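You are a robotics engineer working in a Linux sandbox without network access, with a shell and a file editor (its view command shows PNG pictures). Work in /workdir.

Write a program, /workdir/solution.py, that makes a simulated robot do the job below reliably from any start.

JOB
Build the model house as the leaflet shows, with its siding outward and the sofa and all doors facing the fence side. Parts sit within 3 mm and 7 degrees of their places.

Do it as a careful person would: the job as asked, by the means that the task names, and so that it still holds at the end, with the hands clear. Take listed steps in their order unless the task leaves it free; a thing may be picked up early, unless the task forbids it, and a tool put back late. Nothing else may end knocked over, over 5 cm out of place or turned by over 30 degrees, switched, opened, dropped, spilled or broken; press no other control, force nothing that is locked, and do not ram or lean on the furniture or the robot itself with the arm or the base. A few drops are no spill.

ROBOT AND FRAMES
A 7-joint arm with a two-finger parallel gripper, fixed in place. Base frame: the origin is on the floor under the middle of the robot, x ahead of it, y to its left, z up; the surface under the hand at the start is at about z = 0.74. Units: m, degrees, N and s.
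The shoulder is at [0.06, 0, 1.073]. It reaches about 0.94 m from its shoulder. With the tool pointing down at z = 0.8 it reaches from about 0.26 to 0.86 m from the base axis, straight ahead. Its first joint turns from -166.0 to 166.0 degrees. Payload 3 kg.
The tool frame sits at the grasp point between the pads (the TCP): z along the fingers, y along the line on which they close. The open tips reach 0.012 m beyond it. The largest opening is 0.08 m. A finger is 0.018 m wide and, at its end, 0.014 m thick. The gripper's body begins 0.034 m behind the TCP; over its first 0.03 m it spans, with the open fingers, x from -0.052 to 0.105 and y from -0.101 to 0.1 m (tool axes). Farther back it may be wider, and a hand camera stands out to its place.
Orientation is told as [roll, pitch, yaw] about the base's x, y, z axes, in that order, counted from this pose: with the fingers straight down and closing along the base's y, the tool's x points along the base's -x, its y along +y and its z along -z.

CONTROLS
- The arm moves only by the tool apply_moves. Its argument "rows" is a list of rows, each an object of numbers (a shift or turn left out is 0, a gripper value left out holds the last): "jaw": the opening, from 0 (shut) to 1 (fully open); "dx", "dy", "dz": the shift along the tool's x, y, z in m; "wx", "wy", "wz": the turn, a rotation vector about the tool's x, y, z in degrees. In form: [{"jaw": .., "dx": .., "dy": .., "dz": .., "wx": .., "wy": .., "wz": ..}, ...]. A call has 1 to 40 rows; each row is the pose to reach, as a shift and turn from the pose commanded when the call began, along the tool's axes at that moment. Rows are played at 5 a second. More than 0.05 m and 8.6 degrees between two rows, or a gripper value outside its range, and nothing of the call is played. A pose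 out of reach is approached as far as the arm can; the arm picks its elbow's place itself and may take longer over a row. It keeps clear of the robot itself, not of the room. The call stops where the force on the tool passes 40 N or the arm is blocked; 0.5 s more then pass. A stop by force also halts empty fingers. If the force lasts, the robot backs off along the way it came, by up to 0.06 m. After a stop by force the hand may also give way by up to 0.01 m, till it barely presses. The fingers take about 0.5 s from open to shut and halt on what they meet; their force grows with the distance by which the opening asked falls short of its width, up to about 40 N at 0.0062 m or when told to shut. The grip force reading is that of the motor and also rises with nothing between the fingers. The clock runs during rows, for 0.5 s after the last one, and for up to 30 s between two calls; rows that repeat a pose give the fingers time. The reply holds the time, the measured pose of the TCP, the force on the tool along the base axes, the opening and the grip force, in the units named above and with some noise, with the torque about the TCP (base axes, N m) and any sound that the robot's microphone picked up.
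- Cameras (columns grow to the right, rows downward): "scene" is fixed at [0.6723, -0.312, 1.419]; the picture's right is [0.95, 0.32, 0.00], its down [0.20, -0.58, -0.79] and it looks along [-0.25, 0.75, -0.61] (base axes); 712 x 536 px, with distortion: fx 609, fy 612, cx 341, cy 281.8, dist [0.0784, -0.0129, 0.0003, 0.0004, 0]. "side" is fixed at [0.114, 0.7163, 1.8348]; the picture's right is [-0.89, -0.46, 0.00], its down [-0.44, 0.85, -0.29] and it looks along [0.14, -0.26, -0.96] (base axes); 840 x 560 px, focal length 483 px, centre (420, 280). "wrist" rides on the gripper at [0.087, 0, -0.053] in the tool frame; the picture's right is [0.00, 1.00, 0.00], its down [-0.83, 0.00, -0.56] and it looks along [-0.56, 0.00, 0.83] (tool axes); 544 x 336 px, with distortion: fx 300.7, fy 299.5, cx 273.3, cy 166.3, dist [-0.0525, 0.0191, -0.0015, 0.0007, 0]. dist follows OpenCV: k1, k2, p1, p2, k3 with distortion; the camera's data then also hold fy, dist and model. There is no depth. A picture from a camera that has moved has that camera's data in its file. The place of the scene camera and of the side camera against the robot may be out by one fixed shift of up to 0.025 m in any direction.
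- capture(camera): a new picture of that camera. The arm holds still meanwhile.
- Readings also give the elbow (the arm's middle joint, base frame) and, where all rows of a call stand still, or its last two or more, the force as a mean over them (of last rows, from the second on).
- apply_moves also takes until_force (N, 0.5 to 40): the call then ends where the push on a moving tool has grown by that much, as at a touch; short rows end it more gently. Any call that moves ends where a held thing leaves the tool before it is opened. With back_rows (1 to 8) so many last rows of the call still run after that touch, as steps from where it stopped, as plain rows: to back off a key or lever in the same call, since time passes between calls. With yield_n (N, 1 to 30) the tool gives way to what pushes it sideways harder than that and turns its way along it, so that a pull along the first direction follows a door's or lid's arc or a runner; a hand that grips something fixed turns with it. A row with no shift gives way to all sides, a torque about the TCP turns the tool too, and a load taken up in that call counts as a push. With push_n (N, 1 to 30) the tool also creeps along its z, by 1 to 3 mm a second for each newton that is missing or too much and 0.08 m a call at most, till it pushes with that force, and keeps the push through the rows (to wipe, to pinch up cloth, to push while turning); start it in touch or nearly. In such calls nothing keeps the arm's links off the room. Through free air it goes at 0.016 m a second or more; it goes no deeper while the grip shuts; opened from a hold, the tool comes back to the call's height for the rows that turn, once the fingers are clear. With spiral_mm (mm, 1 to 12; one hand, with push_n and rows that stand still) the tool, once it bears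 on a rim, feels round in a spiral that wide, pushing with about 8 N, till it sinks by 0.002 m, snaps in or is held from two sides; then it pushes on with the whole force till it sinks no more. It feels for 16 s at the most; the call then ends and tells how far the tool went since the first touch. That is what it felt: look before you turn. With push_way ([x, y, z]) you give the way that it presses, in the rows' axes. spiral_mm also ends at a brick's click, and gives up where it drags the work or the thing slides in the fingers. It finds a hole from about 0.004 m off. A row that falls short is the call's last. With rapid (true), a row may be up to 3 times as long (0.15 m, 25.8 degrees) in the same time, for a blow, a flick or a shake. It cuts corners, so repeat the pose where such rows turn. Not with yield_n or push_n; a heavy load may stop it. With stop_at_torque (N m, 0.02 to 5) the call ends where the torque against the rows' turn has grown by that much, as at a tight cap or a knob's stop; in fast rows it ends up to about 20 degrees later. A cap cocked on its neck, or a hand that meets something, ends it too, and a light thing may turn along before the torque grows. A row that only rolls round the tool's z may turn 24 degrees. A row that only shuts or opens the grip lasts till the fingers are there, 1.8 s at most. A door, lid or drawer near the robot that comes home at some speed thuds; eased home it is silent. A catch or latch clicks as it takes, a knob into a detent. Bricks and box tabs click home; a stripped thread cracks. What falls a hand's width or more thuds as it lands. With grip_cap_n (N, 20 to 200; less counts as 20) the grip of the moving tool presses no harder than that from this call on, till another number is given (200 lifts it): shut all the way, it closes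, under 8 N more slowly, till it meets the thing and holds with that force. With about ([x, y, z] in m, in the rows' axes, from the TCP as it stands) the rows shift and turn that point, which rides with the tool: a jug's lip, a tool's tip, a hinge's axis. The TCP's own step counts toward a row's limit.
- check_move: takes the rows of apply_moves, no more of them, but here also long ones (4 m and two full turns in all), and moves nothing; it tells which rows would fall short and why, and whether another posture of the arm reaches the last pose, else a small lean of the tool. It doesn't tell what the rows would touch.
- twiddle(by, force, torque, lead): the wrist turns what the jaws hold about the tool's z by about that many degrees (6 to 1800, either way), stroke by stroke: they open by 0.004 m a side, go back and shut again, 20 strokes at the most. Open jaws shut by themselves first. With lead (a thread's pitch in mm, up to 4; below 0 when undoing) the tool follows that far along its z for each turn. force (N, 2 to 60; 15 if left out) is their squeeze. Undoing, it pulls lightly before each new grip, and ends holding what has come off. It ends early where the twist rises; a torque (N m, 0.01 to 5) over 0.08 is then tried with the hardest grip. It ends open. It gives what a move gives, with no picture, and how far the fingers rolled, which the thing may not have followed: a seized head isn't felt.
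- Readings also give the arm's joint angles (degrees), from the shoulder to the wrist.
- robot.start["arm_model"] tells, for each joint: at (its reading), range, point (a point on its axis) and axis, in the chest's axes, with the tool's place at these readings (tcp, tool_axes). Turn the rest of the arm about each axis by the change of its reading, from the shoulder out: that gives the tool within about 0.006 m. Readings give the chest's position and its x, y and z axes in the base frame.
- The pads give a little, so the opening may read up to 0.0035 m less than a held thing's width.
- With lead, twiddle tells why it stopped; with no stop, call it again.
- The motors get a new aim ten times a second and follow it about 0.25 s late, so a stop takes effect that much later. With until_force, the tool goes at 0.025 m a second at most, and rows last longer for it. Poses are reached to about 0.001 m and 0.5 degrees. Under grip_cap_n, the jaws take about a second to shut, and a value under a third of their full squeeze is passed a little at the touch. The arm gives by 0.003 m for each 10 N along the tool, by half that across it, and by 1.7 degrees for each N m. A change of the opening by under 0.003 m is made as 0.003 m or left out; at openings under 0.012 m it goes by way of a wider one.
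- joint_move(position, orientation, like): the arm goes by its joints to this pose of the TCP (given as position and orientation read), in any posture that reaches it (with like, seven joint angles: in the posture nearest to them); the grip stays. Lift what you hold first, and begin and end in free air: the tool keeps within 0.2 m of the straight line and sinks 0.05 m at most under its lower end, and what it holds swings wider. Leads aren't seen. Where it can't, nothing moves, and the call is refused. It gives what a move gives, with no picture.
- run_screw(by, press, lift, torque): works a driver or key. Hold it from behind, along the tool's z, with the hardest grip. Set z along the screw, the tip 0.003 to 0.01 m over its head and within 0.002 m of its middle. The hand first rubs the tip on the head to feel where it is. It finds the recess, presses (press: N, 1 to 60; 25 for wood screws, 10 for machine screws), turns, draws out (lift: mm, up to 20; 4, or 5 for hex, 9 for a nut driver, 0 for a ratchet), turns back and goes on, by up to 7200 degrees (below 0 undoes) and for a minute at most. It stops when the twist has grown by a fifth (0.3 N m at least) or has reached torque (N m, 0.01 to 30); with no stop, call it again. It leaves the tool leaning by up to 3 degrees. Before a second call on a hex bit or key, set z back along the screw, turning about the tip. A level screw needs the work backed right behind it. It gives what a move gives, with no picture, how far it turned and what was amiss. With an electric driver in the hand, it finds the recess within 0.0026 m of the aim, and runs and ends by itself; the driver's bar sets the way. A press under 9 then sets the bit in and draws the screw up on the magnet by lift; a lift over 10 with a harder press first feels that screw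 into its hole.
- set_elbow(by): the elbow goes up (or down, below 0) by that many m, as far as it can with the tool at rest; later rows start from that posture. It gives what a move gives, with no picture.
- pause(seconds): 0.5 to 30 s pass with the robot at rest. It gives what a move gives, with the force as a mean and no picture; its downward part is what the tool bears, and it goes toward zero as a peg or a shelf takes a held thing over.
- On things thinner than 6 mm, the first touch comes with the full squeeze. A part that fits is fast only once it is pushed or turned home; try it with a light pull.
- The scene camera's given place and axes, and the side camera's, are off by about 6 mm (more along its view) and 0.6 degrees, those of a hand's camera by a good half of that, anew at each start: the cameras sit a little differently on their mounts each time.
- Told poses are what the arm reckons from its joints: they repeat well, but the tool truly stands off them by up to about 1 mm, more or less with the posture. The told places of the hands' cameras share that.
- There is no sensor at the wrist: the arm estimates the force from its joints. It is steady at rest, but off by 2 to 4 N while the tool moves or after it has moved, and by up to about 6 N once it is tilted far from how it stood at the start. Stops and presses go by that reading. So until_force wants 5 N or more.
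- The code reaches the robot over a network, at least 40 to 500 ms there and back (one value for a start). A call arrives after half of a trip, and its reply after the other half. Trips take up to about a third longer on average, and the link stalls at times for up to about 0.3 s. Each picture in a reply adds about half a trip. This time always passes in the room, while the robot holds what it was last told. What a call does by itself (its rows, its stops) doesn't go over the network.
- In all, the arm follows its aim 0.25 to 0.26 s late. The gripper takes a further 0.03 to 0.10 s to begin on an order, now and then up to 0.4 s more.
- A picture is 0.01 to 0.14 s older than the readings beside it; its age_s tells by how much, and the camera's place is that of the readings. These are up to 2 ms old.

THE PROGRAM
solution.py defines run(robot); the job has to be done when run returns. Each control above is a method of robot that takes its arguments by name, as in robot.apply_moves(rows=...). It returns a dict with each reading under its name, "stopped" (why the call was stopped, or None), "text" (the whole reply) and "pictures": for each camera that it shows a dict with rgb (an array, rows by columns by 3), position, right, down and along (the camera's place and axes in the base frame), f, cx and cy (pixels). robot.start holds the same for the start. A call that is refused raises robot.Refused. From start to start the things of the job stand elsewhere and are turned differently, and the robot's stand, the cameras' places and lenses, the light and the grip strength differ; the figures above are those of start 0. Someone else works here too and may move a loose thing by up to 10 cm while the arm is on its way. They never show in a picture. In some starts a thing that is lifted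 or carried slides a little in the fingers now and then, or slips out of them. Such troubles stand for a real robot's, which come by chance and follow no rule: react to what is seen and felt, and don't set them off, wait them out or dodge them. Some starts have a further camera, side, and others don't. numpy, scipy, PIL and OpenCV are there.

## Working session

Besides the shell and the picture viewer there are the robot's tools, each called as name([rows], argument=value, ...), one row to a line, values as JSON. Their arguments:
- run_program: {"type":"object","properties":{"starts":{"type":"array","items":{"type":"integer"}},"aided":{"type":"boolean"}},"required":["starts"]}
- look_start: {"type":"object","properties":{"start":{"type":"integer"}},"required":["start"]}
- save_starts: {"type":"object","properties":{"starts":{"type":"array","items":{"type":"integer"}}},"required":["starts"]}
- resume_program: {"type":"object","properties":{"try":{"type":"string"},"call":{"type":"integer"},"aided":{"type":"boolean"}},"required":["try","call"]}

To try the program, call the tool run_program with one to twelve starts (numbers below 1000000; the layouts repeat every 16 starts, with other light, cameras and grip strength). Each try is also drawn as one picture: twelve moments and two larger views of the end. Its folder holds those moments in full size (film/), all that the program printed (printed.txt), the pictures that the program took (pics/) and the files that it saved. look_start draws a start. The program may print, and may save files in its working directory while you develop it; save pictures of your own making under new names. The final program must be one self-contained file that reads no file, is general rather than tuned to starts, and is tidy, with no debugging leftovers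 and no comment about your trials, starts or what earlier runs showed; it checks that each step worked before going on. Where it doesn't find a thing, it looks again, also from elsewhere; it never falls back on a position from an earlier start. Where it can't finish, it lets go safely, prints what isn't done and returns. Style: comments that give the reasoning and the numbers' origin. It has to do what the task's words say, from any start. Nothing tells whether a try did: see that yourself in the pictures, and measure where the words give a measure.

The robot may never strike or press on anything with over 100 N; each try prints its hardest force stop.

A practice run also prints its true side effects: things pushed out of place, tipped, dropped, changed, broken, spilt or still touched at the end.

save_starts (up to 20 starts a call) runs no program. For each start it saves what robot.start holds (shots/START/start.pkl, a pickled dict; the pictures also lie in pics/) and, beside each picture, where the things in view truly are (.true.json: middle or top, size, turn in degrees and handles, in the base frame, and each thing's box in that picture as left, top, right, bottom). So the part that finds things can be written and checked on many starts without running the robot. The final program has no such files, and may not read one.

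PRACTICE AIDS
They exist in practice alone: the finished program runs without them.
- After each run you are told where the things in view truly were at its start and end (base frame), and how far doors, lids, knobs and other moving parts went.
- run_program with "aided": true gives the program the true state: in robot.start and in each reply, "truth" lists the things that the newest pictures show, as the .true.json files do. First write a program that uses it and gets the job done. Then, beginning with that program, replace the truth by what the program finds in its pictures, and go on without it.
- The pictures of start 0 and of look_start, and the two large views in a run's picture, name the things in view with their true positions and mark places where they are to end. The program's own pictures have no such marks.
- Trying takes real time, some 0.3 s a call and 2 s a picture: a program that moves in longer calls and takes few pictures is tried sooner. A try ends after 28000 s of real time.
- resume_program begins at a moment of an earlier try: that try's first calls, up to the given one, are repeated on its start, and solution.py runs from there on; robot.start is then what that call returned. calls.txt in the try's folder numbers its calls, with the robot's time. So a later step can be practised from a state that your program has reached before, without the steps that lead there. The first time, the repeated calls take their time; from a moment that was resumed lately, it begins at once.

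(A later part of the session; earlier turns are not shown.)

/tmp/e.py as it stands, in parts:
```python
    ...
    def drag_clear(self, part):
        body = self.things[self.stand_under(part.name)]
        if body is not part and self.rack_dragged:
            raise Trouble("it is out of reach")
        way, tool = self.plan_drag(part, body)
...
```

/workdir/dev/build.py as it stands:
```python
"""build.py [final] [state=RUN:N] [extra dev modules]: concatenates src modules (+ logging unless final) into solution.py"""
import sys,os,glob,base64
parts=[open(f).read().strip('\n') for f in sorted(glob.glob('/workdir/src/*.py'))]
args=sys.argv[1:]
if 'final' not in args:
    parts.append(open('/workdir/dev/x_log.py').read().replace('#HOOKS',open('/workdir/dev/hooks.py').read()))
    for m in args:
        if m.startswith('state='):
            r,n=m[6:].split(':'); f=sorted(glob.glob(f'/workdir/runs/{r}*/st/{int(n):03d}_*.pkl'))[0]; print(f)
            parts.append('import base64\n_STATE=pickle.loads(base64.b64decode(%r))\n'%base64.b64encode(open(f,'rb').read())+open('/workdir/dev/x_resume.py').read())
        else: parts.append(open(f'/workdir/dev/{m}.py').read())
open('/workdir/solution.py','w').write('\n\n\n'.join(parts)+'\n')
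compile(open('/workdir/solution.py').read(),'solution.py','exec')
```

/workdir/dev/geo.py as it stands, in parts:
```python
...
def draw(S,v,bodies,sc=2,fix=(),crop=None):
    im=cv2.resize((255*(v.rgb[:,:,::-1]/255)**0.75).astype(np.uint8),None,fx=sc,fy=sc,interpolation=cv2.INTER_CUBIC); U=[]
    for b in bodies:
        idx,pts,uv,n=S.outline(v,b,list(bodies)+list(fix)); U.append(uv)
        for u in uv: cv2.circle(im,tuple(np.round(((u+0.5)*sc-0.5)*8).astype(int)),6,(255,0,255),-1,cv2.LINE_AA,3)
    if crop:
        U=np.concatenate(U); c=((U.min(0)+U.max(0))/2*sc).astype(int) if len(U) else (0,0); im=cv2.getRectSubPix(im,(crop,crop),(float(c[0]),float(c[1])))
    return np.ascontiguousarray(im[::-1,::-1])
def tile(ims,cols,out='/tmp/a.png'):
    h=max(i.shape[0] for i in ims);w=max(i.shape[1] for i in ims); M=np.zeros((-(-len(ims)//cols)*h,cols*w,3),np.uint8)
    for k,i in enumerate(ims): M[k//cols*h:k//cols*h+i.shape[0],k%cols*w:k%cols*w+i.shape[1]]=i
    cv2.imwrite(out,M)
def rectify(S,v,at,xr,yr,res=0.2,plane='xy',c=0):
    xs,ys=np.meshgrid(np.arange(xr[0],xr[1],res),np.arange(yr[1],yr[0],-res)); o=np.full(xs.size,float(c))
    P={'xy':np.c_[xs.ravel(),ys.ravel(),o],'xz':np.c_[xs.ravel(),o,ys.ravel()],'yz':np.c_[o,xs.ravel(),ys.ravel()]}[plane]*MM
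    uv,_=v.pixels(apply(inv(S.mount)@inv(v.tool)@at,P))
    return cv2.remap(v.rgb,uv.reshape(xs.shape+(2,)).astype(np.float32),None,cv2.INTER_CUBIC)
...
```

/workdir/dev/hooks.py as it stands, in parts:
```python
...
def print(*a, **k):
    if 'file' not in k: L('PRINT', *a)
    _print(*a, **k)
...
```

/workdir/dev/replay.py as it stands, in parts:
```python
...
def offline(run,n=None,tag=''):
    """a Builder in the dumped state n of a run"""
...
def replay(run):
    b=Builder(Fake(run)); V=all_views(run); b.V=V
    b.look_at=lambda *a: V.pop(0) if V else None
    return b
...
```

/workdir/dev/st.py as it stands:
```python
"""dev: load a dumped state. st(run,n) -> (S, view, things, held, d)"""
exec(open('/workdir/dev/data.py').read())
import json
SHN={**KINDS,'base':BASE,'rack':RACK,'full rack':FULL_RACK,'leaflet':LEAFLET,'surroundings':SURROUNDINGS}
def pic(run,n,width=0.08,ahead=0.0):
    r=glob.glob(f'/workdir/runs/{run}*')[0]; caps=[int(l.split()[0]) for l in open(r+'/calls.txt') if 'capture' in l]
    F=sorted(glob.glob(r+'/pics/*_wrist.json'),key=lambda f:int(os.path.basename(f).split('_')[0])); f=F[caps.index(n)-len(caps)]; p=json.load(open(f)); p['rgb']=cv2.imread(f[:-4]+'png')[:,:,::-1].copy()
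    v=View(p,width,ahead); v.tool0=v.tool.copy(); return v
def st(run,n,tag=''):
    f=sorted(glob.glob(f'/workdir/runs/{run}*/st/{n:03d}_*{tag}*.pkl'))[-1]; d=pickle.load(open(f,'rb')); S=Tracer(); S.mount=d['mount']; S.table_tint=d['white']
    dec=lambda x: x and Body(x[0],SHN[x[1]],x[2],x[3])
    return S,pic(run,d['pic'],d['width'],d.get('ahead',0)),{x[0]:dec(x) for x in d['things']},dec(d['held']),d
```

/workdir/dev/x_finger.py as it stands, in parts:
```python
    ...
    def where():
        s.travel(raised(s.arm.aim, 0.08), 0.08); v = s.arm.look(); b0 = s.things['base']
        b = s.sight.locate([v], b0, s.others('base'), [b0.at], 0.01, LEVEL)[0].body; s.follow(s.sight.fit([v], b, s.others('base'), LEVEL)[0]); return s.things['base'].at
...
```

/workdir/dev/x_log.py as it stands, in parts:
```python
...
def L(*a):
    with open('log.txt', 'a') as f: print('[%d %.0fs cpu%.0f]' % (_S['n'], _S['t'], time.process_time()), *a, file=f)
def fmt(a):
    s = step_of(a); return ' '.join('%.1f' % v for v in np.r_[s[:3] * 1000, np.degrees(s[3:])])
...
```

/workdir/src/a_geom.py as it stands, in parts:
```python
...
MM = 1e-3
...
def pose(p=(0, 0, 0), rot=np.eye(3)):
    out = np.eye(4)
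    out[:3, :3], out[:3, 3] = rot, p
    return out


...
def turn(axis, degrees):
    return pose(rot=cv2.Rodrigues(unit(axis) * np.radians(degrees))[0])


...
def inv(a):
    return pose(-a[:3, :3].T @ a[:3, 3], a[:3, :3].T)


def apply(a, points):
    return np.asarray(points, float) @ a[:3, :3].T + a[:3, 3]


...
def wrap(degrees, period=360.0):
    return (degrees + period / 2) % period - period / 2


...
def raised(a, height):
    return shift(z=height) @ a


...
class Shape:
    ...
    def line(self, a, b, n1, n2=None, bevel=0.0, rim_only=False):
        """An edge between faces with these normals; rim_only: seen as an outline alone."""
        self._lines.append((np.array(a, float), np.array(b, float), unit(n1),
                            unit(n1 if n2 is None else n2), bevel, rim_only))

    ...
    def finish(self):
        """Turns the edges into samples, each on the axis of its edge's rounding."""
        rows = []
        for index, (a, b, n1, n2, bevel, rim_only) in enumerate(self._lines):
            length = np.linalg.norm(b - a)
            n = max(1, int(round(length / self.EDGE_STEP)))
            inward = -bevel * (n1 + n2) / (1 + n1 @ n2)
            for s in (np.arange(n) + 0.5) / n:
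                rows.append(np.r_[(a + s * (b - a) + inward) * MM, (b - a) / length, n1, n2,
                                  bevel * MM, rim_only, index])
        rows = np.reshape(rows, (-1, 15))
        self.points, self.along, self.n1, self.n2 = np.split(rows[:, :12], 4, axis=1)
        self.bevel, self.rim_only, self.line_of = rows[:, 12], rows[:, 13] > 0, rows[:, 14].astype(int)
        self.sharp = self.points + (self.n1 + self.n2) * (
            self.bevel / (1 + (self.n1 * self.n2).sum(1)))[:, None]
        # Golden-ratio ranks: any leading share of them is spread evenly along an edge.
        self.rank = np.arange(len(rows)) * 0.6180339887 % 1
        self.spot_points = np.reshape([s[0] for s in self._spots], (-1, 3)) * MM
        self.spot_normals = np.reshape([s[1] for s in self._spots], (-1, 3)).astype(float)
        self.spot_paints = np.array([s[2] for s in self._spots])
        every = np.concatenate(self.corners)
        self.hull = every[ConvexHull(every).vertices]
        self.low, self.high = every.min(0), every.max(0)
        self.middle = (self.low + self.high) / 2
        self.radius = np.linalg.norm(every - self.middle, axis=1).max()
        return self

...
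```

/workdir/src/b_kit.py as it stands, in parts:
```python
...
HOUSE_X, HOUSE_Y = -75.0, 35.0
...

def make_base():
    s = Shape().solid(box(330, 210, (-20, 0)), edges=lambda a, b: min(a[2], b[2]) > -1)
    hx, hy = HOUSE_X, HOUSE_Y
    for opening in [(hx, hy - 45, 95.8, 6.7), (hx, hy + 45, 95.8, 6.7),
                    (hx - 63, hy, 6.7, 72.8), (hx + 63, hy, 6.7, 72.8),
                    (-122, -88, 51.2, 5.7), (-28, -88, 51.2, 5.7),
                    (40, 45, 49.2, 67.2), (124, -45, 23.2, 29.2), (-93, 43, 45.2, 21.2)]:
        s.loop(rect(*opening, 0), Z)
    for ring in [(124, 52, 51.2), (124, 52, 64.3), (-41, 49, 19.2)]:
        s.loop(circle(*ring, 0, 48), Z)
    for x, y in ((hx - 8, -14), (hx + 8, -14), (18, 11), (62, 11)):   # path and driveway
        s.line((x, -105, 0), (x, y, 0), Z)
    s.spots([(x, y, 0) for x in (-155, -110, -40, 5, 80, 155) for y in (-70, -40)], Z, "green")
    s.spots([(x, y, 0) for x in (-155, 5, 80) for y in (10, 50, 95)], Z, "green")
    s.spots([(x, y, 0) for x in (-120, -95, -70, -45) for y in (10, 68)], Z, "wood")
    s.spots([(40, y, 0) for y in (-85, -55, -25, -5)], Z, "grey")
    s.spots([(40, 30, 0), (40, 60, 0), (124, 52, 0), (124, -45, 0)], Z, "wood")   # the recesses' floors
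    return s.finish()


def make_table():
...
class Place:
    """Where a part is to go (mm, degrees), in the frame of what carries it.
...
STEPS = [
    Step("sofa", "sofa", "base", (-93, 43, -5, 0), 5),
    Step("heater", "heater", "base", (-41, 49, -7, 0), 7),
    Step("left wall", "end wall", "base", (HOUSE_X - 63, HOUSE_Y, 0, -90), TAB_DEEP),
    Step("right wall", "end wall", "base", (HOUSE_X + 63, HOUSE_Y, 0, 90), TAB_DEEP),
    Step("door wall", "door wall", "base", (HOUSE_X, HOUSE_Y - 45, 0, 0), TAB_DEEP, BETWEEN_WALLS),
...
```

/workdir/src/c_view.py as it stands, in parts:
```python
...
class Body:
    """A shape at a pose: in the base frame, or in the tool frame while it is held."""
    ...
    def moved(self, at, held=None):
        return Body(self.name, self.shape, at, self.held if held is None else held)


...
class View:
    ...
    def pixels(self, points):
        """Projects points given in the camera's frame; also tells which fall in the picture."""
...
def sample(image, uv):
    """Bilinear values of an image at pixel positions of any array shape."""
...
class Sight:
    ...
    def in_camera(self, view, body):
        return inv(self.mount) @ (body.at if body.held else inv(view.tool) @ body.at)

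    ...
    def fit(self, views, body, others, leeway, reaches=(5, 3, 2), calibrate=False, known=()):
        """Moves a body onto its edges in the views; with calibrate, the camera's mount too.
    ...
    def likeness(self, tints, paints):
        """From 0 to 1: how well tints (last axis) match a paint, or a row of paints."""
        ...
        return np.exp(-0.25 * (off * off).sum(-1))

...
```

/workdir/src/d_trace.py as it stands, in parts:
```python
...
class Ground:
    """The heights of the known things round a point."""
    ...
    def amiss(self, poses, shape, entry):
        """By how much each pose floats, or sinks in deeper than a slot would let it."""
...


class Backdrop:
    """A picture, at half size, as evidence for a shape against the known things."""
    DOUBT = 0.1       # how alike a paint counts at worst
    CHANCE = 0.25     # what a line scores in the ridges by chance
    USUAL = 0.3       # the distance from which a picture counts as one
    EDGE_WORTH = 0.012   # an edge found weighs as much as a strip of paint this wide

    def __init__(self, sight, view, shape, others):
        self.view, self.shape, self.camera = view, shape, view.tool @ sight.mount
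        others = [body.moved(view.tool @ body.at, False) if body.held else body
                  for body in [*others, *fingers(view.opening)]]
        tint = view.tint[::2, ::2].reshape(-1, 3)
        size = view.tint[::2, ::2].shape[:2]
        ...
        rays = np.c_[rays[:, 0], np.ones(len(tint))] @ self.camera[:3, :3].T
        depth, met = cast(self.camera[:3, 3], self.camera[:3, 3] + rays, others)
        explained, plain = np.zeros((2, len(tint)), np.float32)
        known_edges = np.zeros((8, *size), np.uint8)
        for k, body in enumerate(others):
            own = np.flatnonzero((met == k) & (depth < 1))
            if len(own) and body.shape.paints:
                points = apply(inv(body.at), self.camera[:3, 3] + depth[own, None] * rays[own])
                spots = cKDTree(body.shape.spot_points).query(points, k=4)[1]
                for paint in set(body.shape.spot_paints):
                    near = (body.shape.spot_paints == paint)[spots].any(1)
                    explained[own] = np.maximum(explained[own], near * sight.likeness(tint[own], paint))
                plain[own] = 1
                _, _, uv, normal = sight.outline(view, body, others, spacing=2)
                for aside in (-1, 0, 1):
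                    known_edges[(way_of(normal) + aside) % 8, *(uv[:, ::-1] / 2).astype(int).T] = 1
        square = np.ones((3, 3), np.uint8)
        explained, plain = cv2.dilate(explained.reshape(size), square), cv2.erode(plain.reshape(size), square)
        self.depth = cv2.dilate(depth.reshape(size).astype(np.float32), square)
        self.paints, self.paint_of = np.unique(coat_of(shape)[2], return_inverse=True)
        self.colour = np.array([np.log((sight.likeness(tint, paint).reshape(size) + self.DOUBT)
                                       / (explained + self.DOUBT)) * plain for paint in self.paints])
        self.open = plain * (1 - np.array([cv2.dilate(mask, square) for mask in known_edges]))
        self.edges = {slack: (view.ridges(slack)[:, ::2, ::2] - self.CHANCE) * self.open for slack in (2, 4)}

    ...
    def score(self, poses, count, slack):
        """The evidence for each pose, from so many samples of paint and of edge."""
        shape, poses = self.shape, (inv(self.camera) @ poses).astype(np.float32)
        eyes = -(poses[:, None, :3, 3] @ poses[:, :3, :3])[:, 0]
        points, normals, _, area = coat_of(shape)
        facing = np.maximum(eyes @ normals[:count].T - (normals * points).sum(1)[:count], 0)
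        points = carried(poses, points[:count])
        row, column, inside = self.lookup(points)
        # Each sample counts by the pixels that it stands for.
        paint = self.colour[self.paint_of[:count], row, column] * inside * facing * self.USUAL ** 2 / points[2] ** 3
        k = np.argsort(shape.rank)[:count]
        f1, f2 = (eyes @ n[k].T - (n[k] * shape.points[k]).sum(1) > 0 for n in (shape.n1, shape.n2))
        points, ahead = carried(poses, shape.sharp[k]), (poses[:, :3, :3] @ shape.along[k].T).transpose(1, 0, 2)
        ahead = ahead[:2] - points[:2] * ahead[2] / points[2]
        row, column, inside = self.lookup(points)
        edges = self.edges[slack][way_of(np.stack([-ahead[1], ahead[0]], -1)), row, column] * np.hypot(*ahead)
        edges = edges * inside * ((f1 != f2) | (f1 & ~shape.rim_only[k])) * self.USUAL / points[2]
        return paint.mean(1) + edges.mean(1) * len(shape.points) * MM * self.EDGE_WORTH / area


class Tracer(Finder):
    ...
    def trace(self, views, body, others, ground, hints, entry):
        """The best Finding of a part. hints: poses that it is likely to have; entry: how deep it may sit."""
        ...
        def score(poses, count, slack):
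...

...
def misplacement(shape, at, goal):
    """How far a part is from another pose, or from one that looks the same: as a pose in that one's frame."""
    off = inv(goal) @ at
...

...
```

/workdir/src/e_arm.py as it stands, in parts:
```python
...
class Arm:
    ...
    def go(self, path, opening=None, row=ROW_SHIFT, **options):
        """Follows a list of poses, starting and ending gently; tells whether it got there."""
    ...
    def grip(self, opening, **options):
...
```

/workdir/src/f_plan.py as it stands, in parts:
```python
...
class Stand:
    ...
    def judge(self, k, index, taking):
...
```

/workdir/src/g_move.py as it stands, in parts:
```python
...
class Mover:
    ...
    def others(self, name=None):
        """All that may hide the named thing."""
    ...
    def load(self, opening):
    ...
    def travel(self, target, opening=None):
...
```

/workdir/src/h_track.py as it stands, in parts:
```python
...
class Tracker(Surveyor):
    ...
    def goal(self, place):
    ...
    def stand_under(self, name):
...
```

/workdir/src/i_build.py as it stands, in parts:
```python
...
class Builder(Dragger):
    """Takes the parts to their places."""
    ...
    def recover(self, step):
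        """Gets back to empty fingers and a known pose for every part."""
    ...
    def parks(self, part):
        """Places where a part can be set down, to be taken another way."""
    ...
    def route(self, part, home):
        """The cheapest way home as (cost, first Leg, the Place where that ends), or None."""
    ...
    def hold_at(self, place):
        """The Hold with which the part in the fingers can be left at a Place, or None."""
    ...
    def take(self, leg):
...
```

```bash
cd /workdir; cat > dev/x_drag.py <<'EOF'
# dev experiment: forced drags
def _drag_test(s):
    global PART_DRAGS
    def one(name, far):
        global PART_DRAGS
        PART_DRAGS = list(itertools.product((far,), range(0, 360, 24), (-40, 40) if far > 0.06 else (0,)))
        try:
            under = s.stand_under(name); before = s.things[under].at
            s.drag_clear(s.things[name]); want = (s.lost.get(under) or s.things[under]).at
            s.recover(STEPS[0])
            L('DRAGGED', name, 'wanted', fmt(inv(before) @ want), 'got', fmt(inv(before) @ s.things[under].at))
        except Trouble as t: L('DRAG FAILED', name, t); s.lost.clear()
    one('fence 1', 0.03)
    one('pool', 0.09); one('sofa', 0.05)
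    for name, spot in (('fence 2', (60, -60)), ('wall 1', (-60, 20))):
        try:
            part = s.things[name]; park = s.parks(part)[-1]
            r = s.route(part, Place('base', (*spot, 45, 30), 0)); s.leg, s.target = r[1], r[2]; s.take(s.leg)
            hold = s.hold_at(Place('base', (*spot, 45, 30), 0))
            s.travel(s.goal(Place('base', (*spot, 25, 30), 0)) @ turn(X, 25) @ hold.like @ inv(s.held.at)); s.arm.grip(0.03); s.arm.go([raised(s.arm.aim, 0.08)])
            s.recover(STEPS[0]); one(name, 0.09); one(name, 0.14)
        except Trouble as t: L('TEST FAILED', name, t)
Builder.build = _drag_test
EOF
ls runs/024_start205/st | head -3; python dev/build.py state=024_start205:$(ls runs/024_start205/st | grep survey | cut -c1-3) x_drag
```

```text
030_do_sofa.pkl
030_survey.pkl
034_part.pkl
/workdir/runs/024_start205/st/030_do_sofa.pkl
```

resume_program(try="024_start205", call=30, aided=true)

```text
start 205: the program ran to its end; ended at 1043 s after 259 calls; force stops 3, the hardest at 40 N; side effects: none; picture: runs/025_start205/film.png
truly, at the start (base frame, m): garden base middle [0.305, 0.425, 0.75], turned -45.0 degrees; end wall middle [0.101, 0.659, 0.789], turned -19.0 degrees; end wall middle [0.116, 0.702, 0.789], turned -19.0 degrees; window wall middle [0.131, 0.744, 0.785], turned -19.0 degrees; door wall middle [0.086, 0.617, 0.785], turned -19.0 degrees; fence panel middle [0.111, 0.823, 0.768], turned -19.0 degrees; fence panel middle [0.196, 0.793, 0.768], turned -19.0 degrees; model sofa middle [0.118, 0.315, 0.753], turned -15.0 degrees; model water heater middle [0.145, 0.376, 0.763], turned 62.0 degrees; attic floor middle [0.6, 0.28, 0.753], turned -37.0 degrees; house roof middle [0.456, 0.2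, 0.768], turned -50.0 degrees; chimney middle [0.208, 0.275, 0.761], turned 46.0 degrees; model garage middle [0.291, 0.181, 0.762], turned 33.0 degrees; garage roof middle [0.602, 0.011, 0.748], turned -37.0 degrees; model pool middle [0.042, 0.496, 0.75], turned 165.0 degrees; model doghouse middle [0.49, 0.481, 0.755], turned 31.0 degrees
truly, at the end (base frame, m): garden base middle [0.305, 0.425, 0.75], turned -45.0 degrees; end wall middle [0.101, 0.659, 0.789], turned -19.0 degrees; end wall middle [0.116, 0.702, 0.789], turned -19.0 degrees; window wall middle [0.131, 0.744, 0.785], turned -19.0 degrees; door wall middle [0.387, 0.395, 0.763], turned -34.0 degrees; fence panel middle [0.111, 0.823, 0.768], turned -19.0 degrees; fence panel middle [0.309, 0.323, 0.762], turned 12.0 degrees; model sofa middle [0.115, 0.346, 0.75], turned 13.0 degrees; model water heater middle [0.145, 0.376, 0.763], turned 62.0 degrees; attic floor middle [0.6, 0.28, 0.753], turned -37.0 degrees; house roof middle [0.456, 0.2, 0.768], turned -50.0 degrees; chimney middle [0.208, 0.275, 0.761], turned 46.0 degrees; model garage middle [0.291, 0.181, 0.762], turned 33.0 degrees; garage roof middle [0.602, 0.011, 0.748], turned -37.0 degrees; model pool middle [0.041, 0.496, 0.75], turned 164.0 degrees; model doghouse middle [0.49, 0.481, 0.755], turned 31.0 degrees
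```

```bash
cd /workdir; grep -v "set_elbow\|see_stand" runs/025_start205/log.txt | cut -c1-200; grep -n "push_n" -B2 -A1 runs/025_start205/calls.log | sed -E 's/\[([-0-9.]+, ){6}[-0-9.]+\]//; s/, .push_way[^}]*//' | cut -c1-210
```

```text
[0 0s cpu14] DRAG FAILED fence 1 there is no way to take it to its place
[0 0s cpu24] DRAG pool by -88.9 14.3 0.0 0.0 0.0 -40.0 lean -0
[2 132s cpu24]   push5 STOP at-end [-0.   0.4  5. ] F [0.2 2.7 0.8]
[3 133s cpu24]   call apply_moves {'push_n': 10, 'push_way': [0.00019319304226618023, 0.00014881683879493292, 0.9999999702649979]} stopped: stopped in row 4: the force on the tool passed its limit at 
[13 152s cpu43]   trace pool e0.89 p0.90 [0.039 0.496 0.75 ] up [0.   0.01 1.  ] vs truth [-1.2  0.5 -0.5] yaw -0.0 tilt 0
[22 189s cpu57]   trace pool e0.84 p0.89 [0.04  0.496 0.75 ] up [-0.01  0.01  1.  ] vs truth [-0.7  0.3 -0.5] yaw 0.0 tilt 0
[22 189s cpu57] DRAGGED pool wanted -88.9 14.3 0.0 0.0 0.0 -40.0 got -0.6 -0.2 0.0 0.0 -0.0 -112.7
[22 189s cpu67] DRAG sofa by -35.2 35.5 0.0 0.0 0.0 0.0 lean -0
[25 225s cpu67]   push5 STOP at-end [0.2 0.1 4.8] F [ 1.   2.  -0.4]
[35 243s cpu86]   trace sofa e0.84 p0.73 [0.114 0.346 0.75 ] up [ 0.03 -1.    0.02] vs truth [-0.1  0.5 -0.4] yaw -0.1 tilt 90
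[44 281s cpu104]   trace sofa e0.88 p0.66 [0.114 0.346 0.75 ] up [ 0.01 -1.    0.01] vs truth [-0.   0.3 -0.3] yaw -0.3 tilt 90
[44 281s cpu104] DRAGGED sofa wanted -35.2 35.5 0.0 0.0 0.0 0.0 got -4.5 17.5 10.0 -88.1 -21.6 21.6
[44 281s cpu111] TAKE fence 2 c6.0 w4 a256 at [-29.   0.  19.] lean 21 j7 79 up [-0. -0.  1.]
[48 316s cpu112]   see_part e0.84 p0.81 -1.8 -1.9 -0.8 0.3 -0.2 0.6 vs truth [-0.3  0.6 -1. ] yaw -0.6 tilt 0
[50 321s cpu112]   push10 ok at-end [-0.5  0.  -0.7] F [ 1.5  2.1 -1.2]
[53 324s cpu112]   taken w 5.1 off -0.2 0.0 -0.8 -0.0 -0.2 0.0
[65 345s cpu131]   trace fence 2 e0.83 p0.78 [0.302 0.32  0.763] up [-0.    1.   -0.05] vs truth [-0.4  1.   0.5] yaw -0.1 tilt 90
[75 384s cpu147]   trace fence 2 e0.80 p0.75 [0.302 0.32  0.762] up [-0.   -1.   -0.01] vs truth [-0.3  0.8  0.3] yaw -0.1 tilt 90
[75 384s cpu156] DRAG fence 2 by -81.6 0.1 20.9 -0.0 -40.0 -0.0 lean -0
[78 421s cpu157]   push5 STOP at-end [0.1 0.5 5. ] F [-0.2  1.3 -3. ]
[79 423s cpu157]   call apply_moves {'push_n': 10, 'push_way': [8.087245443960408e-05, -6.231092127441069e-05, 0.9999999947884973]} stopped: stopped in row 6: the force on the tool passed its limit at
[88 437s cpu174]   trace fence 2 e0.82 p0.69 [0.307 0.322 0.763] up [ 0.01  1.   -0.02] vs truth [-0.5  0.6  0.4] yaw 0.1 tilt 90
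[97 473s cpu192]   trace fence 2 e0.83 p0.71 [0.307 0.322 0.762] up [ 0.    1.   -0.01] vs truth [-0.5  0.1  0.3] yaw 0.1 tilt 90
[97 473s cpu192] DRAGGED fence 2 wanted -81.6 0.1 20.9 -0.0 -40.0 -0.0 got -4.7 0.1 -0.3 1.8 0.0 -180.0
[97 473s cpu201] DRAG fence 2 by 121.2 -0.0 -77.8 -0.0 -40.0 0.0 lean -0
[99 506s cpu201]   push5 STOP at-end [-0.6 -0.8  5.2] F [ 0.5  2.7 -0.4]
[100 507s cpu201]   call apply_moves {'push_n': 10, 'push_way': [3.3954134930707883e-07, 3.591003814947818e-05, 0.9999999993551769]} stopped: stopped in row 6: the force on the tool passed its limit a
[110 526s cpu219]   trace fence 2 e0.81 p0.71 [0.308 0.324 0.763] up [ 0.01  1.   -0.01] vs truth [-0.   1.1  0.6] yaw 0.5 tilt 90
[119 563s cpu235]   trace fence 2 e0.85 p0.70 [0.308 0.323 0.762] up [ 0.    1.   -0.01] vs truth [-0.1  0.9  0. ] yaw 0.4 tilt 90
[119 563s cpu235] DRAGGED fence 2 wanted 121.2 -0.0 -77.8 -0.0 -40.0 0.0 got 2.0 0.1 -1.4 0.0 -0.7 -0.0
[119 563s cpu237] TAKE wall 1 c0.5 w6 a256 at [ 0.  0. 53.] lean 0 j7 -73 up [0. 0. 1.]
[123 589s cpu238]   see_part e0.94 p0.83 -0.2 -0.8 -0.3 -0.0 -0.1 0.1 vs truth [-0.4  0.1 -0.4] yaw -0.6 tilt 0
[125 594s cpu238]   push10 ok at-end [ 0.6 -0.5  0.4] F [0.9 1.8 0.1]
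[128 598s cpu238]   taken w 6.1 off -0.7 0.0 0.4 0.0 -0.0 0.0
[144 625s cpu257]   trace wall 1 e0.85 p0.81 [0.264 0.441 0.762] up [0.01 1.   0.  ] vs truth [-1.5  1.3 -0.7] yaw 0.4 tilt 90
[156 665s cpu275]   trace wall 1 e0.87 p0.71 [0.265 0.44  0.763] up [-0.  1. -0.] vs truth [-1.1  0.9 -0.5] yaw 0.4 tilt 90
[156 665s cpu285] DRAG wall 1 by -12.0 -0.0 -83.5 -0.0 40.0 -0.0 lean -0
[160 706s cpu285]   push5 STOP at-end [-0.   0.1  5.1] F [ 1.   2.9 -0.8]
[170 725s cpu303]   trace wall 1 e0.89 p0.81 [0.273 0.47  0.763] up [-0.    1.    0.01] vs truth [-0.8  0.7 -0.4] yaw -0.0 tilt 90
[179 762s cpu321]   trace wall 1 e0.90 p0.72 [0.273 0.47  0.763] up [-0.  1. -0.] vs truth [-0.7  0.4 -0.3] yaw -0.1 tilt 90
[179 762s cpu321] DRAGGED wall 1 wanted -12.0 -0.0 -83.5 -0.0 40.0 -0.0 got 11.1 0.1 -28.0 0.0 -23.5 0.0
[179 762s cpu332] DRAG wall 1 by 118.5 -0.1 -27.7 -0.0 40.0 -0.0 lean -0
[182 802s cpu333]   push5 STOP at-end [0.  0.2 4.9] F [1.  2.  0.9]
[192 825s cpu349]   trace wall 1 e0.34 p0.01 [0.512 0.521 0.804] up [ 0.96 -0.14 -0.25] vs truth [125.6 126.2  41.1] yaw -37.4 tilt 90
[216 879s cpu400]   trace wall 1 e0.51 p0.25 [0.528 0.468 0.801] up [ 0.67 -0.5  -0.55] vs truth [141.8  73.5  37.8] yaw -44.4 tilt 90
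[225 928s cpu413]   trace wall 1 e0.34 p0.06 [0.539 0.516 0.809] up [ 0.98 -0.16 -0.12] vs truth [152.8 121.6  45.7] yaw -67.9 tilt 90
[249 978s cpu457]   trace wall 1 e0.56 p0.04 [0.489 0.52  0.789] up [-0.35 -0.5  -0.79] vs truth [103.  125.9  25.5] yaw -0.7 tilt 90
[258 1026s cpu473]   trace wall 1 e0.32 p0.01 [0.485 0.577 0.81 ] up [-0.96  0.16 -0.24] vs truth [ 98.7 182.8  46.8] yaw -46.1 tilt 90
[258 1026s cpu473] DRAG FAILED wall 1 the wall 1 wasn't found
[259 1043s cpu473] DONE 0 MB 485
[259 1043s cpu473] END
1-1 apply_moves {} 9 [0.0264, 0.4983, 0.8012] [-0.2, -0.2, -146.1] [-0.1, 3.4, -1.5] 0.0 25.7  None
2-2 apply_moves {'until_force': 5} 14 [0.0268, 0.4982, 0.7723] [0.1, 0.1, -146.2] [0.2, 2.7, 0.8] 0.0 26.1  stopped in row 14: the force on the tool changed by as much as was asked; the commanded pose now lies 
3:3 apply_moves {'push_n': 10} 22 [0.0229, 0.5005, 0.7722] [0.2, 0.2, -148.5] [0.7, 0.3, 0.7] 0.0 0.0  stopped in row 4: the force on the tool passed its limit at 40 N (the readings are from after the stop); th
4-4 apply_moves {} 4 [0.0229, 0.5003, 0.8322] [0.1, 0.2, -148.5] [-1.2, 1.5, -1.6] 0.0 0.0  None
--
16-24 apply_moves {} 14 [0.1039, 0.3182, 0.8071] [0.0, -0.2, -8.0] [0.1, 3.3, -0.2] 0.0 25.6  None
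17-25 apply_moves {'until_force': 5} 14 [0.1044, 0.3187, 0.7781] [0.1, -0.1, -8.0] [1.0, 2.0, -0.4] 0.0 25.3  stopped in row 13: the force on the tool changed by as much as was asked; the commanded pose now lie
18:26 apply_moves {'push_n': 10} 14 [0.0791, 0.3622, 0.7685] [0.0, -0.1, -8.0] [0.2, 2.9, -1.0] 0.0 25.3  None
19-27 apply_moves {} 4 [0.0792, 0.3617, 0.8288] [0.1, -0.1, -8.0] [1.4, 1.9, -0.7] 0.0 25.5  None
--
51-77 apply_moves {} 12 [0.2807, 0.3168, 0.8061] [0.1, -0.2, -34.8] [1.0, 1.4, 0.8] 0.0 25.7  None
52-78 apply_moves {'until_force': 5} 14 [0.2805, 0.3172, 0.7772] [0.0, -0.2, -34.8] [-0.2, 1.3, -3.0] 0.0 25.7  stopped in row 14: the force on the tool changed by as much as was asked; the commanded pose now l
53:79 apply_moves {'push_n': 10} 24 [0.2937, 0.3149, 0.7774] [0.1, 0.0, -29.3] [0.6, 2.6, -0.6] 0.0 0.0  stopped in row 6: the force on the tool passed its limit at 40 N (the readings are from after the stop); 
54-80 apply_moves {} 4 [0.2934, 0.3154, 0.8373] [0.1, 0.0, -29.3] [-0.9, 1.8, -0.4] 0.0 0.1  None
--
64-98 apply_moves {} 10 [0.2854, 0.317, 0.8063] [-0.1, 0.2, 159.4] [1.4, 1.1, -0.3] 0.0 24.6  None
65-99 apply_moves {'until_force': 5} 14 [0.2852, 0.3157, 0.7774] [0.0, 0.1, 159.5] [0.5, 2.7, -0.4] 0.0 24.0  stopped in row 14: the force on the tool changed by as much as was asked; the commanded pose now lie
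66:100 apply_moves {'push_n': 10} 36 [0.2938, 0.3268, 0.7775] [-0.1, 0.0, 155.7] [0.1, 3.2, -1.2] 0.0 0.0  stopped in row 6: the force on the tool passed its limit at 40 N (the readings are from after the stop)
67-101 apply_moves {} 4 [0.2937, 0.3266, 0.8374] [-0.1, 0.0, 155.7] [2.2, 2.6, -1.1] 0.0 0.0  None
--
107-159 apply_moves {} 12 [0.2305, 0.4493, 0.8073] [0.0, 0.0, -20.7] [-0.9, 3.1, -0.5] 0.0 24.1  None
108-160 apply_moves {'until_force': 5} 14 [0.23, 0.4495, 0.7783] [0.0, 0.0, -20.6] [1.0, 2.9, -0.8] 0.0 24.2  stopped in row 13: the force on the tool changed by as much as was asked; the commanded pose now lie
109:161 apply_moves {'push_n': 10} 18 [0.2606, 0.5102, 0.7784] [0.1, 0.0, 19.3] [-1.4, -2.1, 12.6] 0.0 24.2  None
110-162 apply_moves {} 4 [0.2604, 0.5106, 0.8348] [0.0, 0.0, 19.2] [1.5, 0.3, -1.1] 0.0 24.4  None
--
121-181 apply_moves {} 12 [0.2457, 0.4935, 0.8075] [0.2, -0.1, -20.9] [1.1, 0.7, -0.1] 0.0 25.4  None
122-182 apply_moves {'until_force': 5} 14 [0.2455, 0.493, 0.7782] [0.1, -0.1, -20.8] [1.0, 2.0, 0.9] 0.0 25.6  stopped in row 13: the force on the tool changed by as much as was asked; the commanded pose now li
123:183 apply_moves {'push_n': 10} 35 [0.3643, 0.415, 0.7782] [0.2, -0.1, 19.2] [-3.1, 3.8, 8.7] 0.0 26.1  None
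124-184 apply_moves {} 4 [0.3649, 0.4125, 0.8335] [0.1, -0.1, 19.2] [-0.1, 1.2, 0.7] 0.0 25.8  None
```

```bash
cd /workdir; cat dev/retrace.py; wc -l runs/025_start205/calls.txt; sed -n '29,33p;186,188p' runs/025_start205/calls.txt; ls runs/025_start205/st | tr '\n' ' '; ls runs/025_start205/pics | grep png | tail -3;  ls runs/025_start205/pics | grep -c wrist.png; grep -c capture runs/025_start205/calls.txt
```

```text
exec(open('/workdir/dev/replay.py').read())
def retrace(run,n):
    b=offline(run,n,'trace'); d=b.d; V=[pic(run,k,o) for k,o in d['views']]; old=Body(d['old'][0],SHN[d['old'][1]],d['old'][2])
    g=Ground([*b.others(),b.top],np.r_[d['corner']+d['span'],0],d['span'],b.table); t=time.time()
    f=b.sight.trace(V,old,b.others(),g,d['hints'],d['entry']); print(run,n,old.name,b.sight.log,apply(f.body.at,old.shape.middle),f.body.at[2,:3],'%.1fs'%(time.time()-t)); return b,f
if __name__=='__main__':
    for a in sys.argv[1:]: r,n=a.split(':'); retrace(r,int(n))
289 runs/025_start205/calls.txt
29 103.3 s apply_moves
30 103.5 s capture
31 128.3 s apply_moves
32 131.7 s apply_moves
33 133.1 s apply_moves
186 665.5 s capture
187 694.7 s set_elbow
188 699.8 s apply_moves
000_drag.pkl 013_trace.pkl 022_drag.pkl 022_trace.pkl 035_trace.pkl 044_trace.pkl 048_part.pkl 065_trace.pkl 075_drag.pkl 075_trace.pkl 088_trace.pkl 097_drag.pkl 097_trace.pkl 110_trace.pkl 119_trace.pkl 123_part.pkl 144_trace.pkl 156_drag.pkl 156_trace.pkl 170_trace.pkl 179_drag.pkl 179_trace.pkl 192_trace.pkl 216_trace.pkl 225_trace.pkl 249_trace.pkl 258_trace.pkl 259_end.pkl 320_wrist.png
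322_wrist.png
324_wrist.png
97
111
```

```bash
cd /workdir; cat > /tmp/t4.py <<'EOF'
exec(open('/workdir/dev/replay.py').read())
run='025_start205'; b=offline(run,192,'trace'); d=b.d; V=[pic(run,k+30,o,d['ahead']) for k,o in d['views']]
old=Body(d['old'][0],SHN[d['old'][1]],d['old'][2]); print(apply(old.at,old.shape.middle), old.at[2,:3], [ (t['name'],t['centre'],t['yaw']) for t in d['truth'] if 'door' in t['name']])
tile([draw(b.sight,v,[old,b.things['base']],1.2) for v in V],2)
EOF
python /tmp/t4.py
```

```text
[0.401 0.413 0.762] [-0.  1. -0.] [('door wall', [0.387, 0.395, 0.763], -34.0)]
```

View /tmp/a.png

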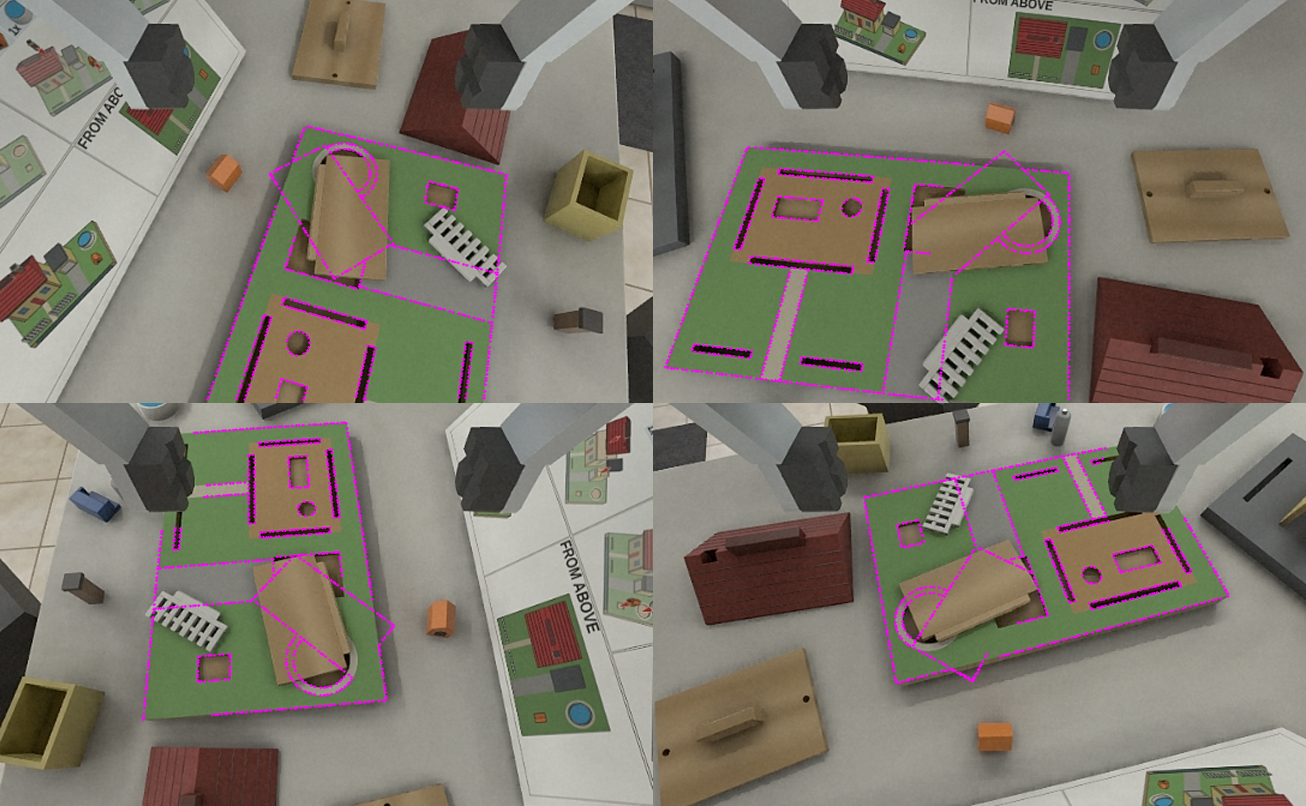

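```bash
cd /workdir; cat >> /tmp/t4.py <<'EOF'
S=b.sight; others=b.others()
g=Ground([*others,b.top],np.r_[d['corner']+d['span'],0],d['span'],b.table)
c=[]
for a in range(0,360,5):
    at=pose([0.387,0.395,0.763])@turn(Z,a)@turn(X,90)@pose(-old.shape.middle)
    if abs(wrap(a+34,180))<4: c.append(S.judge(V,S.fit(V,old.moved(at),others,(3,3,1,1,1,4))[0],others))
f=max(c,key=lambda f:f.merit); print('true',f.edges,f.paint,f.body.at[2,:3])
B=[Backdrop(S,v,old.shape,g.bodies) for v in V]
P=np.array([f.body.at,d['result'],old.at])
for cnt,sl in((100,4),(700,2)): print([np.round(k.score(P,cnt,sl),2) for k in B],g.amiss(P,old.shape,0.008))
ims=[]
for k in B[:2]:
    for im in (k.colour[list(k.paints).index('wood')],k.colour.max(0),3*k.edges[2].max(0)):
        ims.append(cv2.cvtColor(cv2.resize(np.clip(128+50*im,0,255).astype(np.uint8),None,fx=1.6,fy=1.6)[::-1,::-1].copy(),cv2.COLOR_GRAY2BGR))
tile(ims,3)
EOF
python /tmp/t4.py
```

```text
[0.401 0.413 0.762] [-0.  1. -0.] [('door wall', [0.387, 0.395, 0.763], -34.0)]
true 0.8950616832181605 0.81149304 [0.004 1.    0.   ]
[array([ 0.06,  0.  , -0.22]), array([ 0.02,  0.  , -0.23]), array([ 0.03,  0.  , -0.27]), array([ 0.03, -0.05, -0.29])] [0. 0. 0.]
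[array([ 0.06,  0.  , -0.28]), array([ 0.07,  0.  , -0.29]), array([ 0.04,  0.  , -0.31]), array([ 0.04, -0.03, -0.31])] [0. 0. 0.]
```

View /tmp/a.png

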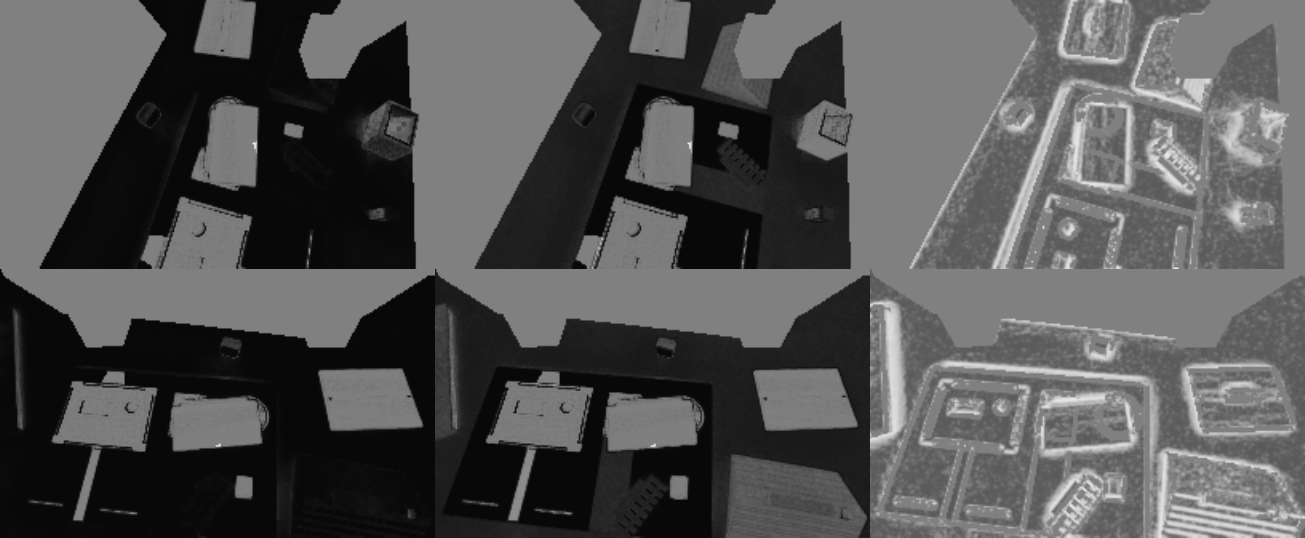

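```bash
cd /workdir; cat > /tmp/t5.py <<'EOF'
exec(open('/workdir/dev/replay.py').read())
run='024_start205'; b=offline(run,30,'survey'); V=[pic(run,n,0.08,b.d['ahead']) for n in (24,26)]
im=rectify(b.sight,V[0],b.things['base'].at,(-180,180),(-120,120),0.4)
for x in range(-150,151,50): cv2.line(im,(int((x+180)/.4),0),(int((x+180)/.4),15),(255,0,255))
for y in range(-100,101,50): cv2.line(im,(0,int((120-y)/.4)),(15,int((120-y)/.4)),(255,0,255))
cv2.imwrite('/tmp/a.png',im[:,:,::-1].astype(np.uint8))
S=b.sight;v=V[0]
for p in [(-75,-60,0),(124,81,0),(40,-50,0),(-110,10,0)]:
    t=sample(v.tint,v.pixels(apply(S.in_camera(v,b.things['base']),np.array([p])*MM))[0]); print(p,np.round(t-S.table_tint,2),{k:round(float(S.likeness(t,k)[0]),2) for k in('white','grey','wood','paper')})
EOF
python /tmp/t5.py
```

```text
(-75, -60, 0) [[ 0.03 -0.09  0.09]] {'white': 0.11, 'grey': 0.33, 'wood': 0.0, 'paper': 0.2}
(124, 81, 0) [[ 0.02 -0.05  0.05]] {'white': 0.39, 'grey': 0.6, 'wood': 0.0, 'paper': 0.4}
(40, -50, 0) [[-0.02  0.02 -0.16]] {'white': 0.94, 'grey': 0.98, 'wood': 0.0, 'paper': 0.4}
(-110, 10, 0) [[ 0.24 -0.36 -0.27]] {'white': 0.0, 'grey': 0.0, 'wood': 0.75, 'paper': 0.0}
```

View /tmp/a.png

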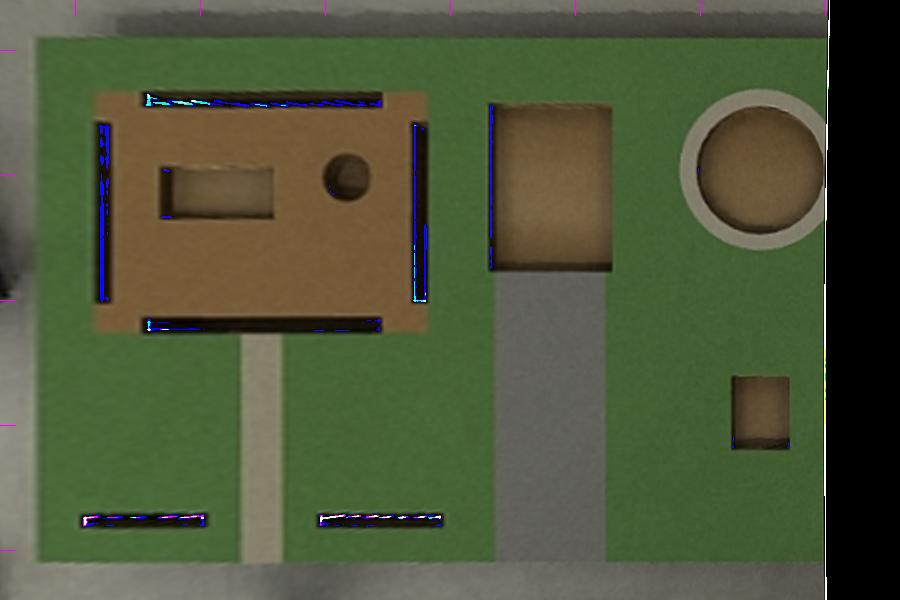

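```bash
cd /workdir; cp -r src bak/src_025; cat > /tmp/e4.py <<'EOF'
from dev.ed import *
sub('src/a_geom.py', '''        self.spot_paints = np.array([s[2] for s in self._spots])
''', '''        self.spot_paints = np.array([s[2] for s in self._spots])
        self.paint_map = self.spot_points, self.spot_paints
''')
sub('src/b_kit.py', '''    s.spots([(40, 30, 0), (40, 60, 0), (124, 52, 0), (124, -45, 0)], Z, "wood")   # the recesses' floors
    return s.finish()
''', '''    s.spots([(40, 30, 0), (40, 60, 0), (124, 52, 0), (124, -45, 0)], Z, "wood")   # the recesses' floors
    s.finish().paint_map = lawn_map()
    return s
''')
sub('src/b_kit.py', '''def make_base():
''', '''def lawn_map():
    """The base's paints every 5 mm: fine enough to tell a fallen wall from the wooden floors."""
    points = np.array(list(itertools.product(range(-165, 166, 5), range(-105, 106, 5), (0, -10))), float)
    paints = np.where(points[:, 2] < 0, "wood", "green")
    for paint, middle, size, is_round in [
            ("grey", (HOUSE_X, -59), (16, 92), False), ("grey", (40, -47), (44, 116), False),
            ("grey", (124, 52), 64, True), ("wood", (124, 52), 51, True),
            ("wood", (HOUSE_X, HOUSE_Y), (133, 96), False),
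            ("wood", (40, 45), (49, 67), False), ("wood", (124, -45), (23, 29), False)]:
        paints[np.linalg.norm((points[:, :2] - middle) / size, 2 if is_round else np.inf, axis=1) <= 0.5] = paint
    return points * MM, paints


def make_base():
''')
sub('src/d_trace.py', '''                spots = cKDTree(body.shape.spot_points).query(points, k=4)[1]
                for paint in set(body.shape.spot_paints):
                    near = (body.shape.spot_paints == paint)[spots].any(1)
''', '''                places, paints = body.shape.paint_map
                spots = cKDTree(places).query(points, k=4)[1]
                for paint in set(paints):
                    near = (paints == paint)[spots].any(1)
''')
sub('src/d_trace.py', '''    USUAL = 0.3       # the distance''', '''    UNSEEN = -0.3     # what a hidden spot scores: a part is seldom hidden from all sides
    USUAL = 0.3       # the distance''')
sub('src/d_trace.py', '''        self.colour = np.array([np.log((sight.likeness(tint, paint).reshape(size) + self.DOUBT)
                                       / (explained + self.DOUBT)) * plain for paint in self.paints])
''', '''        alike = np.array([sight.likeness(tint, paint).reshape(size) for paint in self.paints])
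        self.colour = np.where(plain, np.log((alike + self.DOUBT) / (explained + self.DOUBT)), self.UNSEEN)
''')
sub('src/d_trace.py', '''        paint = self.colour[self.paint_of[:count], row, column] * inside * facing * self.USUAL ** 2 / points[2] ** 3
''', '''        pixels = facing * self.USUAL ** 2 / np.maximum(points[2], 0.1) ** 3
        paint = np.where(inside, self.colour[self.paint_of[:count], row, column], self.UNSEEN) * pixels
''')
EOF
PYTHONPATH=. python /tmp/e4.py
cat > dev/retrace.py <<'EOF'
"""retrace.py RUN[:n] ... : runs recorded searches again; prints old and new result against the truth"""
import sys
exec(open('/workdir/dev/replay.py').read())
def retrace(run,n):
    b=offline(run,n,'trace'); d=b.d; r=glob.glob(f'/workdir/runs/{run}*')[0]
    off=sum(1 for _ in open(r+'/calls.txt'))-int(open(r+'/log.txt').readlines()[-1].split()[0][1:])
    V=[pic(run,k+off,o,d.get('ahead',0)) for k,o in d['views']]; old=Body(d['old'][0],SHN[d['old'][1]],d['old'][2])
    g=Ground([*b.others(),b.top],np.r_[d['corner']+d['span'],0],d['span'],b.table); t=time.time()
    f=b.sight.trace(V,old,b.others(),g,d['hints'],d['entry']); o=b.sight.judge(V,old.moved(d['result']),b.others())
    T=[np.array(x['centre']) for x in d['truth'] or [] if isinstance(x,dict) and 'centre' in x and d['old'][1].split()[-1] in x['name']]
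    err=lambda at: min([np.linalg.norm(apply(at,old.shape.middle)-c)*1e3 for c in T] or [-1])
    m=misplacement(old.shape,f.body.at,d['result']); same=np.abs(apply(m,old.shape.hull)-old.shape.hull).max()<0.004
    print(run,n,old.name,'span %.2f old m%.2f err %.0f | new m%.2f err %.0f'%(d['span'],o.merit,err(d['result']),f.merit,err(f.body.at)),'same' if same else 'DIFF',flush=True); return b,f
if __name__=='__main__':
    for a in sys.argv[1:]:
        if ':' in a: r,n=a.split(':'); retrace(r,int(n))
        else:
            for f in sorted(glob.glob(f'/workdir/runs/{a}*/st/*_trace.pkl')):
                d=pickle.load(open(f,'rb'))
                if d['span']>0.18: retrace(f.split('/')[3],int(os.path.basename(f)[:3]))
EOF
ls runs/*/st/*_trace.pkl | cut -d/ -f2 | uniq -c | tr '\n' ' '; (OMP_NUM_THREADS=1 python dev/retrace.py 025 024 > /tmp/r1.txt 2>&1 &  OMP_NUM_THREADS=1 python dev/retrace.py 020 021 022 > /tmp/r2.txt 2>&1; wait); cat /tmp/r1.txt /tmp/r2.txt
```

```text
      2 018_start0       2 018_start6      77 019_start11     106 019_start8       3 020_start12       2 020_start13       2 020_start15       2 020_start18       2 020_start23       2 020_start24       4 020_start25       4 022_start28       4 022_start31       4 024_start200       2 024_start201      19 025_start205 025_start205 13 pool span 0.20 old m1.79 err 2 | new m1.79 err 2 same
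025_start205 35 sofa span 0.20 old m1.56 err 1 | new m1.56 err 1 same
025_start205 65 fence 2 span 0.20 old m1.61 err 1 | new m1.61 err 1 same
025_start205 88 fence 2 span 0.20 old m1.51 err 1 | new m1.51 err 1 same
025_start205 110 fence 2 span 0.20 old m1.52 err 1 | new m1.52 err 1 same
025_start205 144 wall 1 span 0.20 old m1.67 err 2 | new m1.65 err 2 same
025_start205 170 wall 1 span 0.20 old m1.71 err 1 | new m1.71 err 1 same
025_start205 192 wall 1 span 0.20 old m0.36 err 182 | new m1.71 err 1 DIFF
025_start205 216 wall 1 span 0.70 old m0.76 err 163 | new m1.67 err 1 DIFF
025_start205 249 wall 1 span 0.70 old m0.60 err 164 | new m1.67 err 1 DIFF
024_start200 57 sofa span 0.20 old m1.54 err -1 | new m1.55 err -1 same
024_start200 317 doghouse span 0.20 old m1.39 err -1 | new m1.39 err -1 same
024_start201 48 sofa span 0.20 old m1.62 err -1 | new m1.62 err -1 same
Traceback (most recent call last):
  File "/workdir/dev/retrace.py", line 20, in <module>
    if d['span']>0.18: retrace(f.split('/')[3],int(os.path.basename(f)[:3]))
                       ~~~~~~~^^^^^^^^^^^^^^^^^^^^^^^^^^^^^^^^^^^^^^^^^^^^^^
  File "/workdir/dev/retrace.py", line 6, in retrace
    off=sum(1 for _ in open(r+'/calls.txt'))-int(open(r+'/log.txt').readlines()[-1].split()[0][1:])
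                       ~~~~^^^^^^^^^^^^^^^^
FileNotFoundError: [Errno 2] No such file or directory: '/workdir/runs/020_start12/calls.txt'
```

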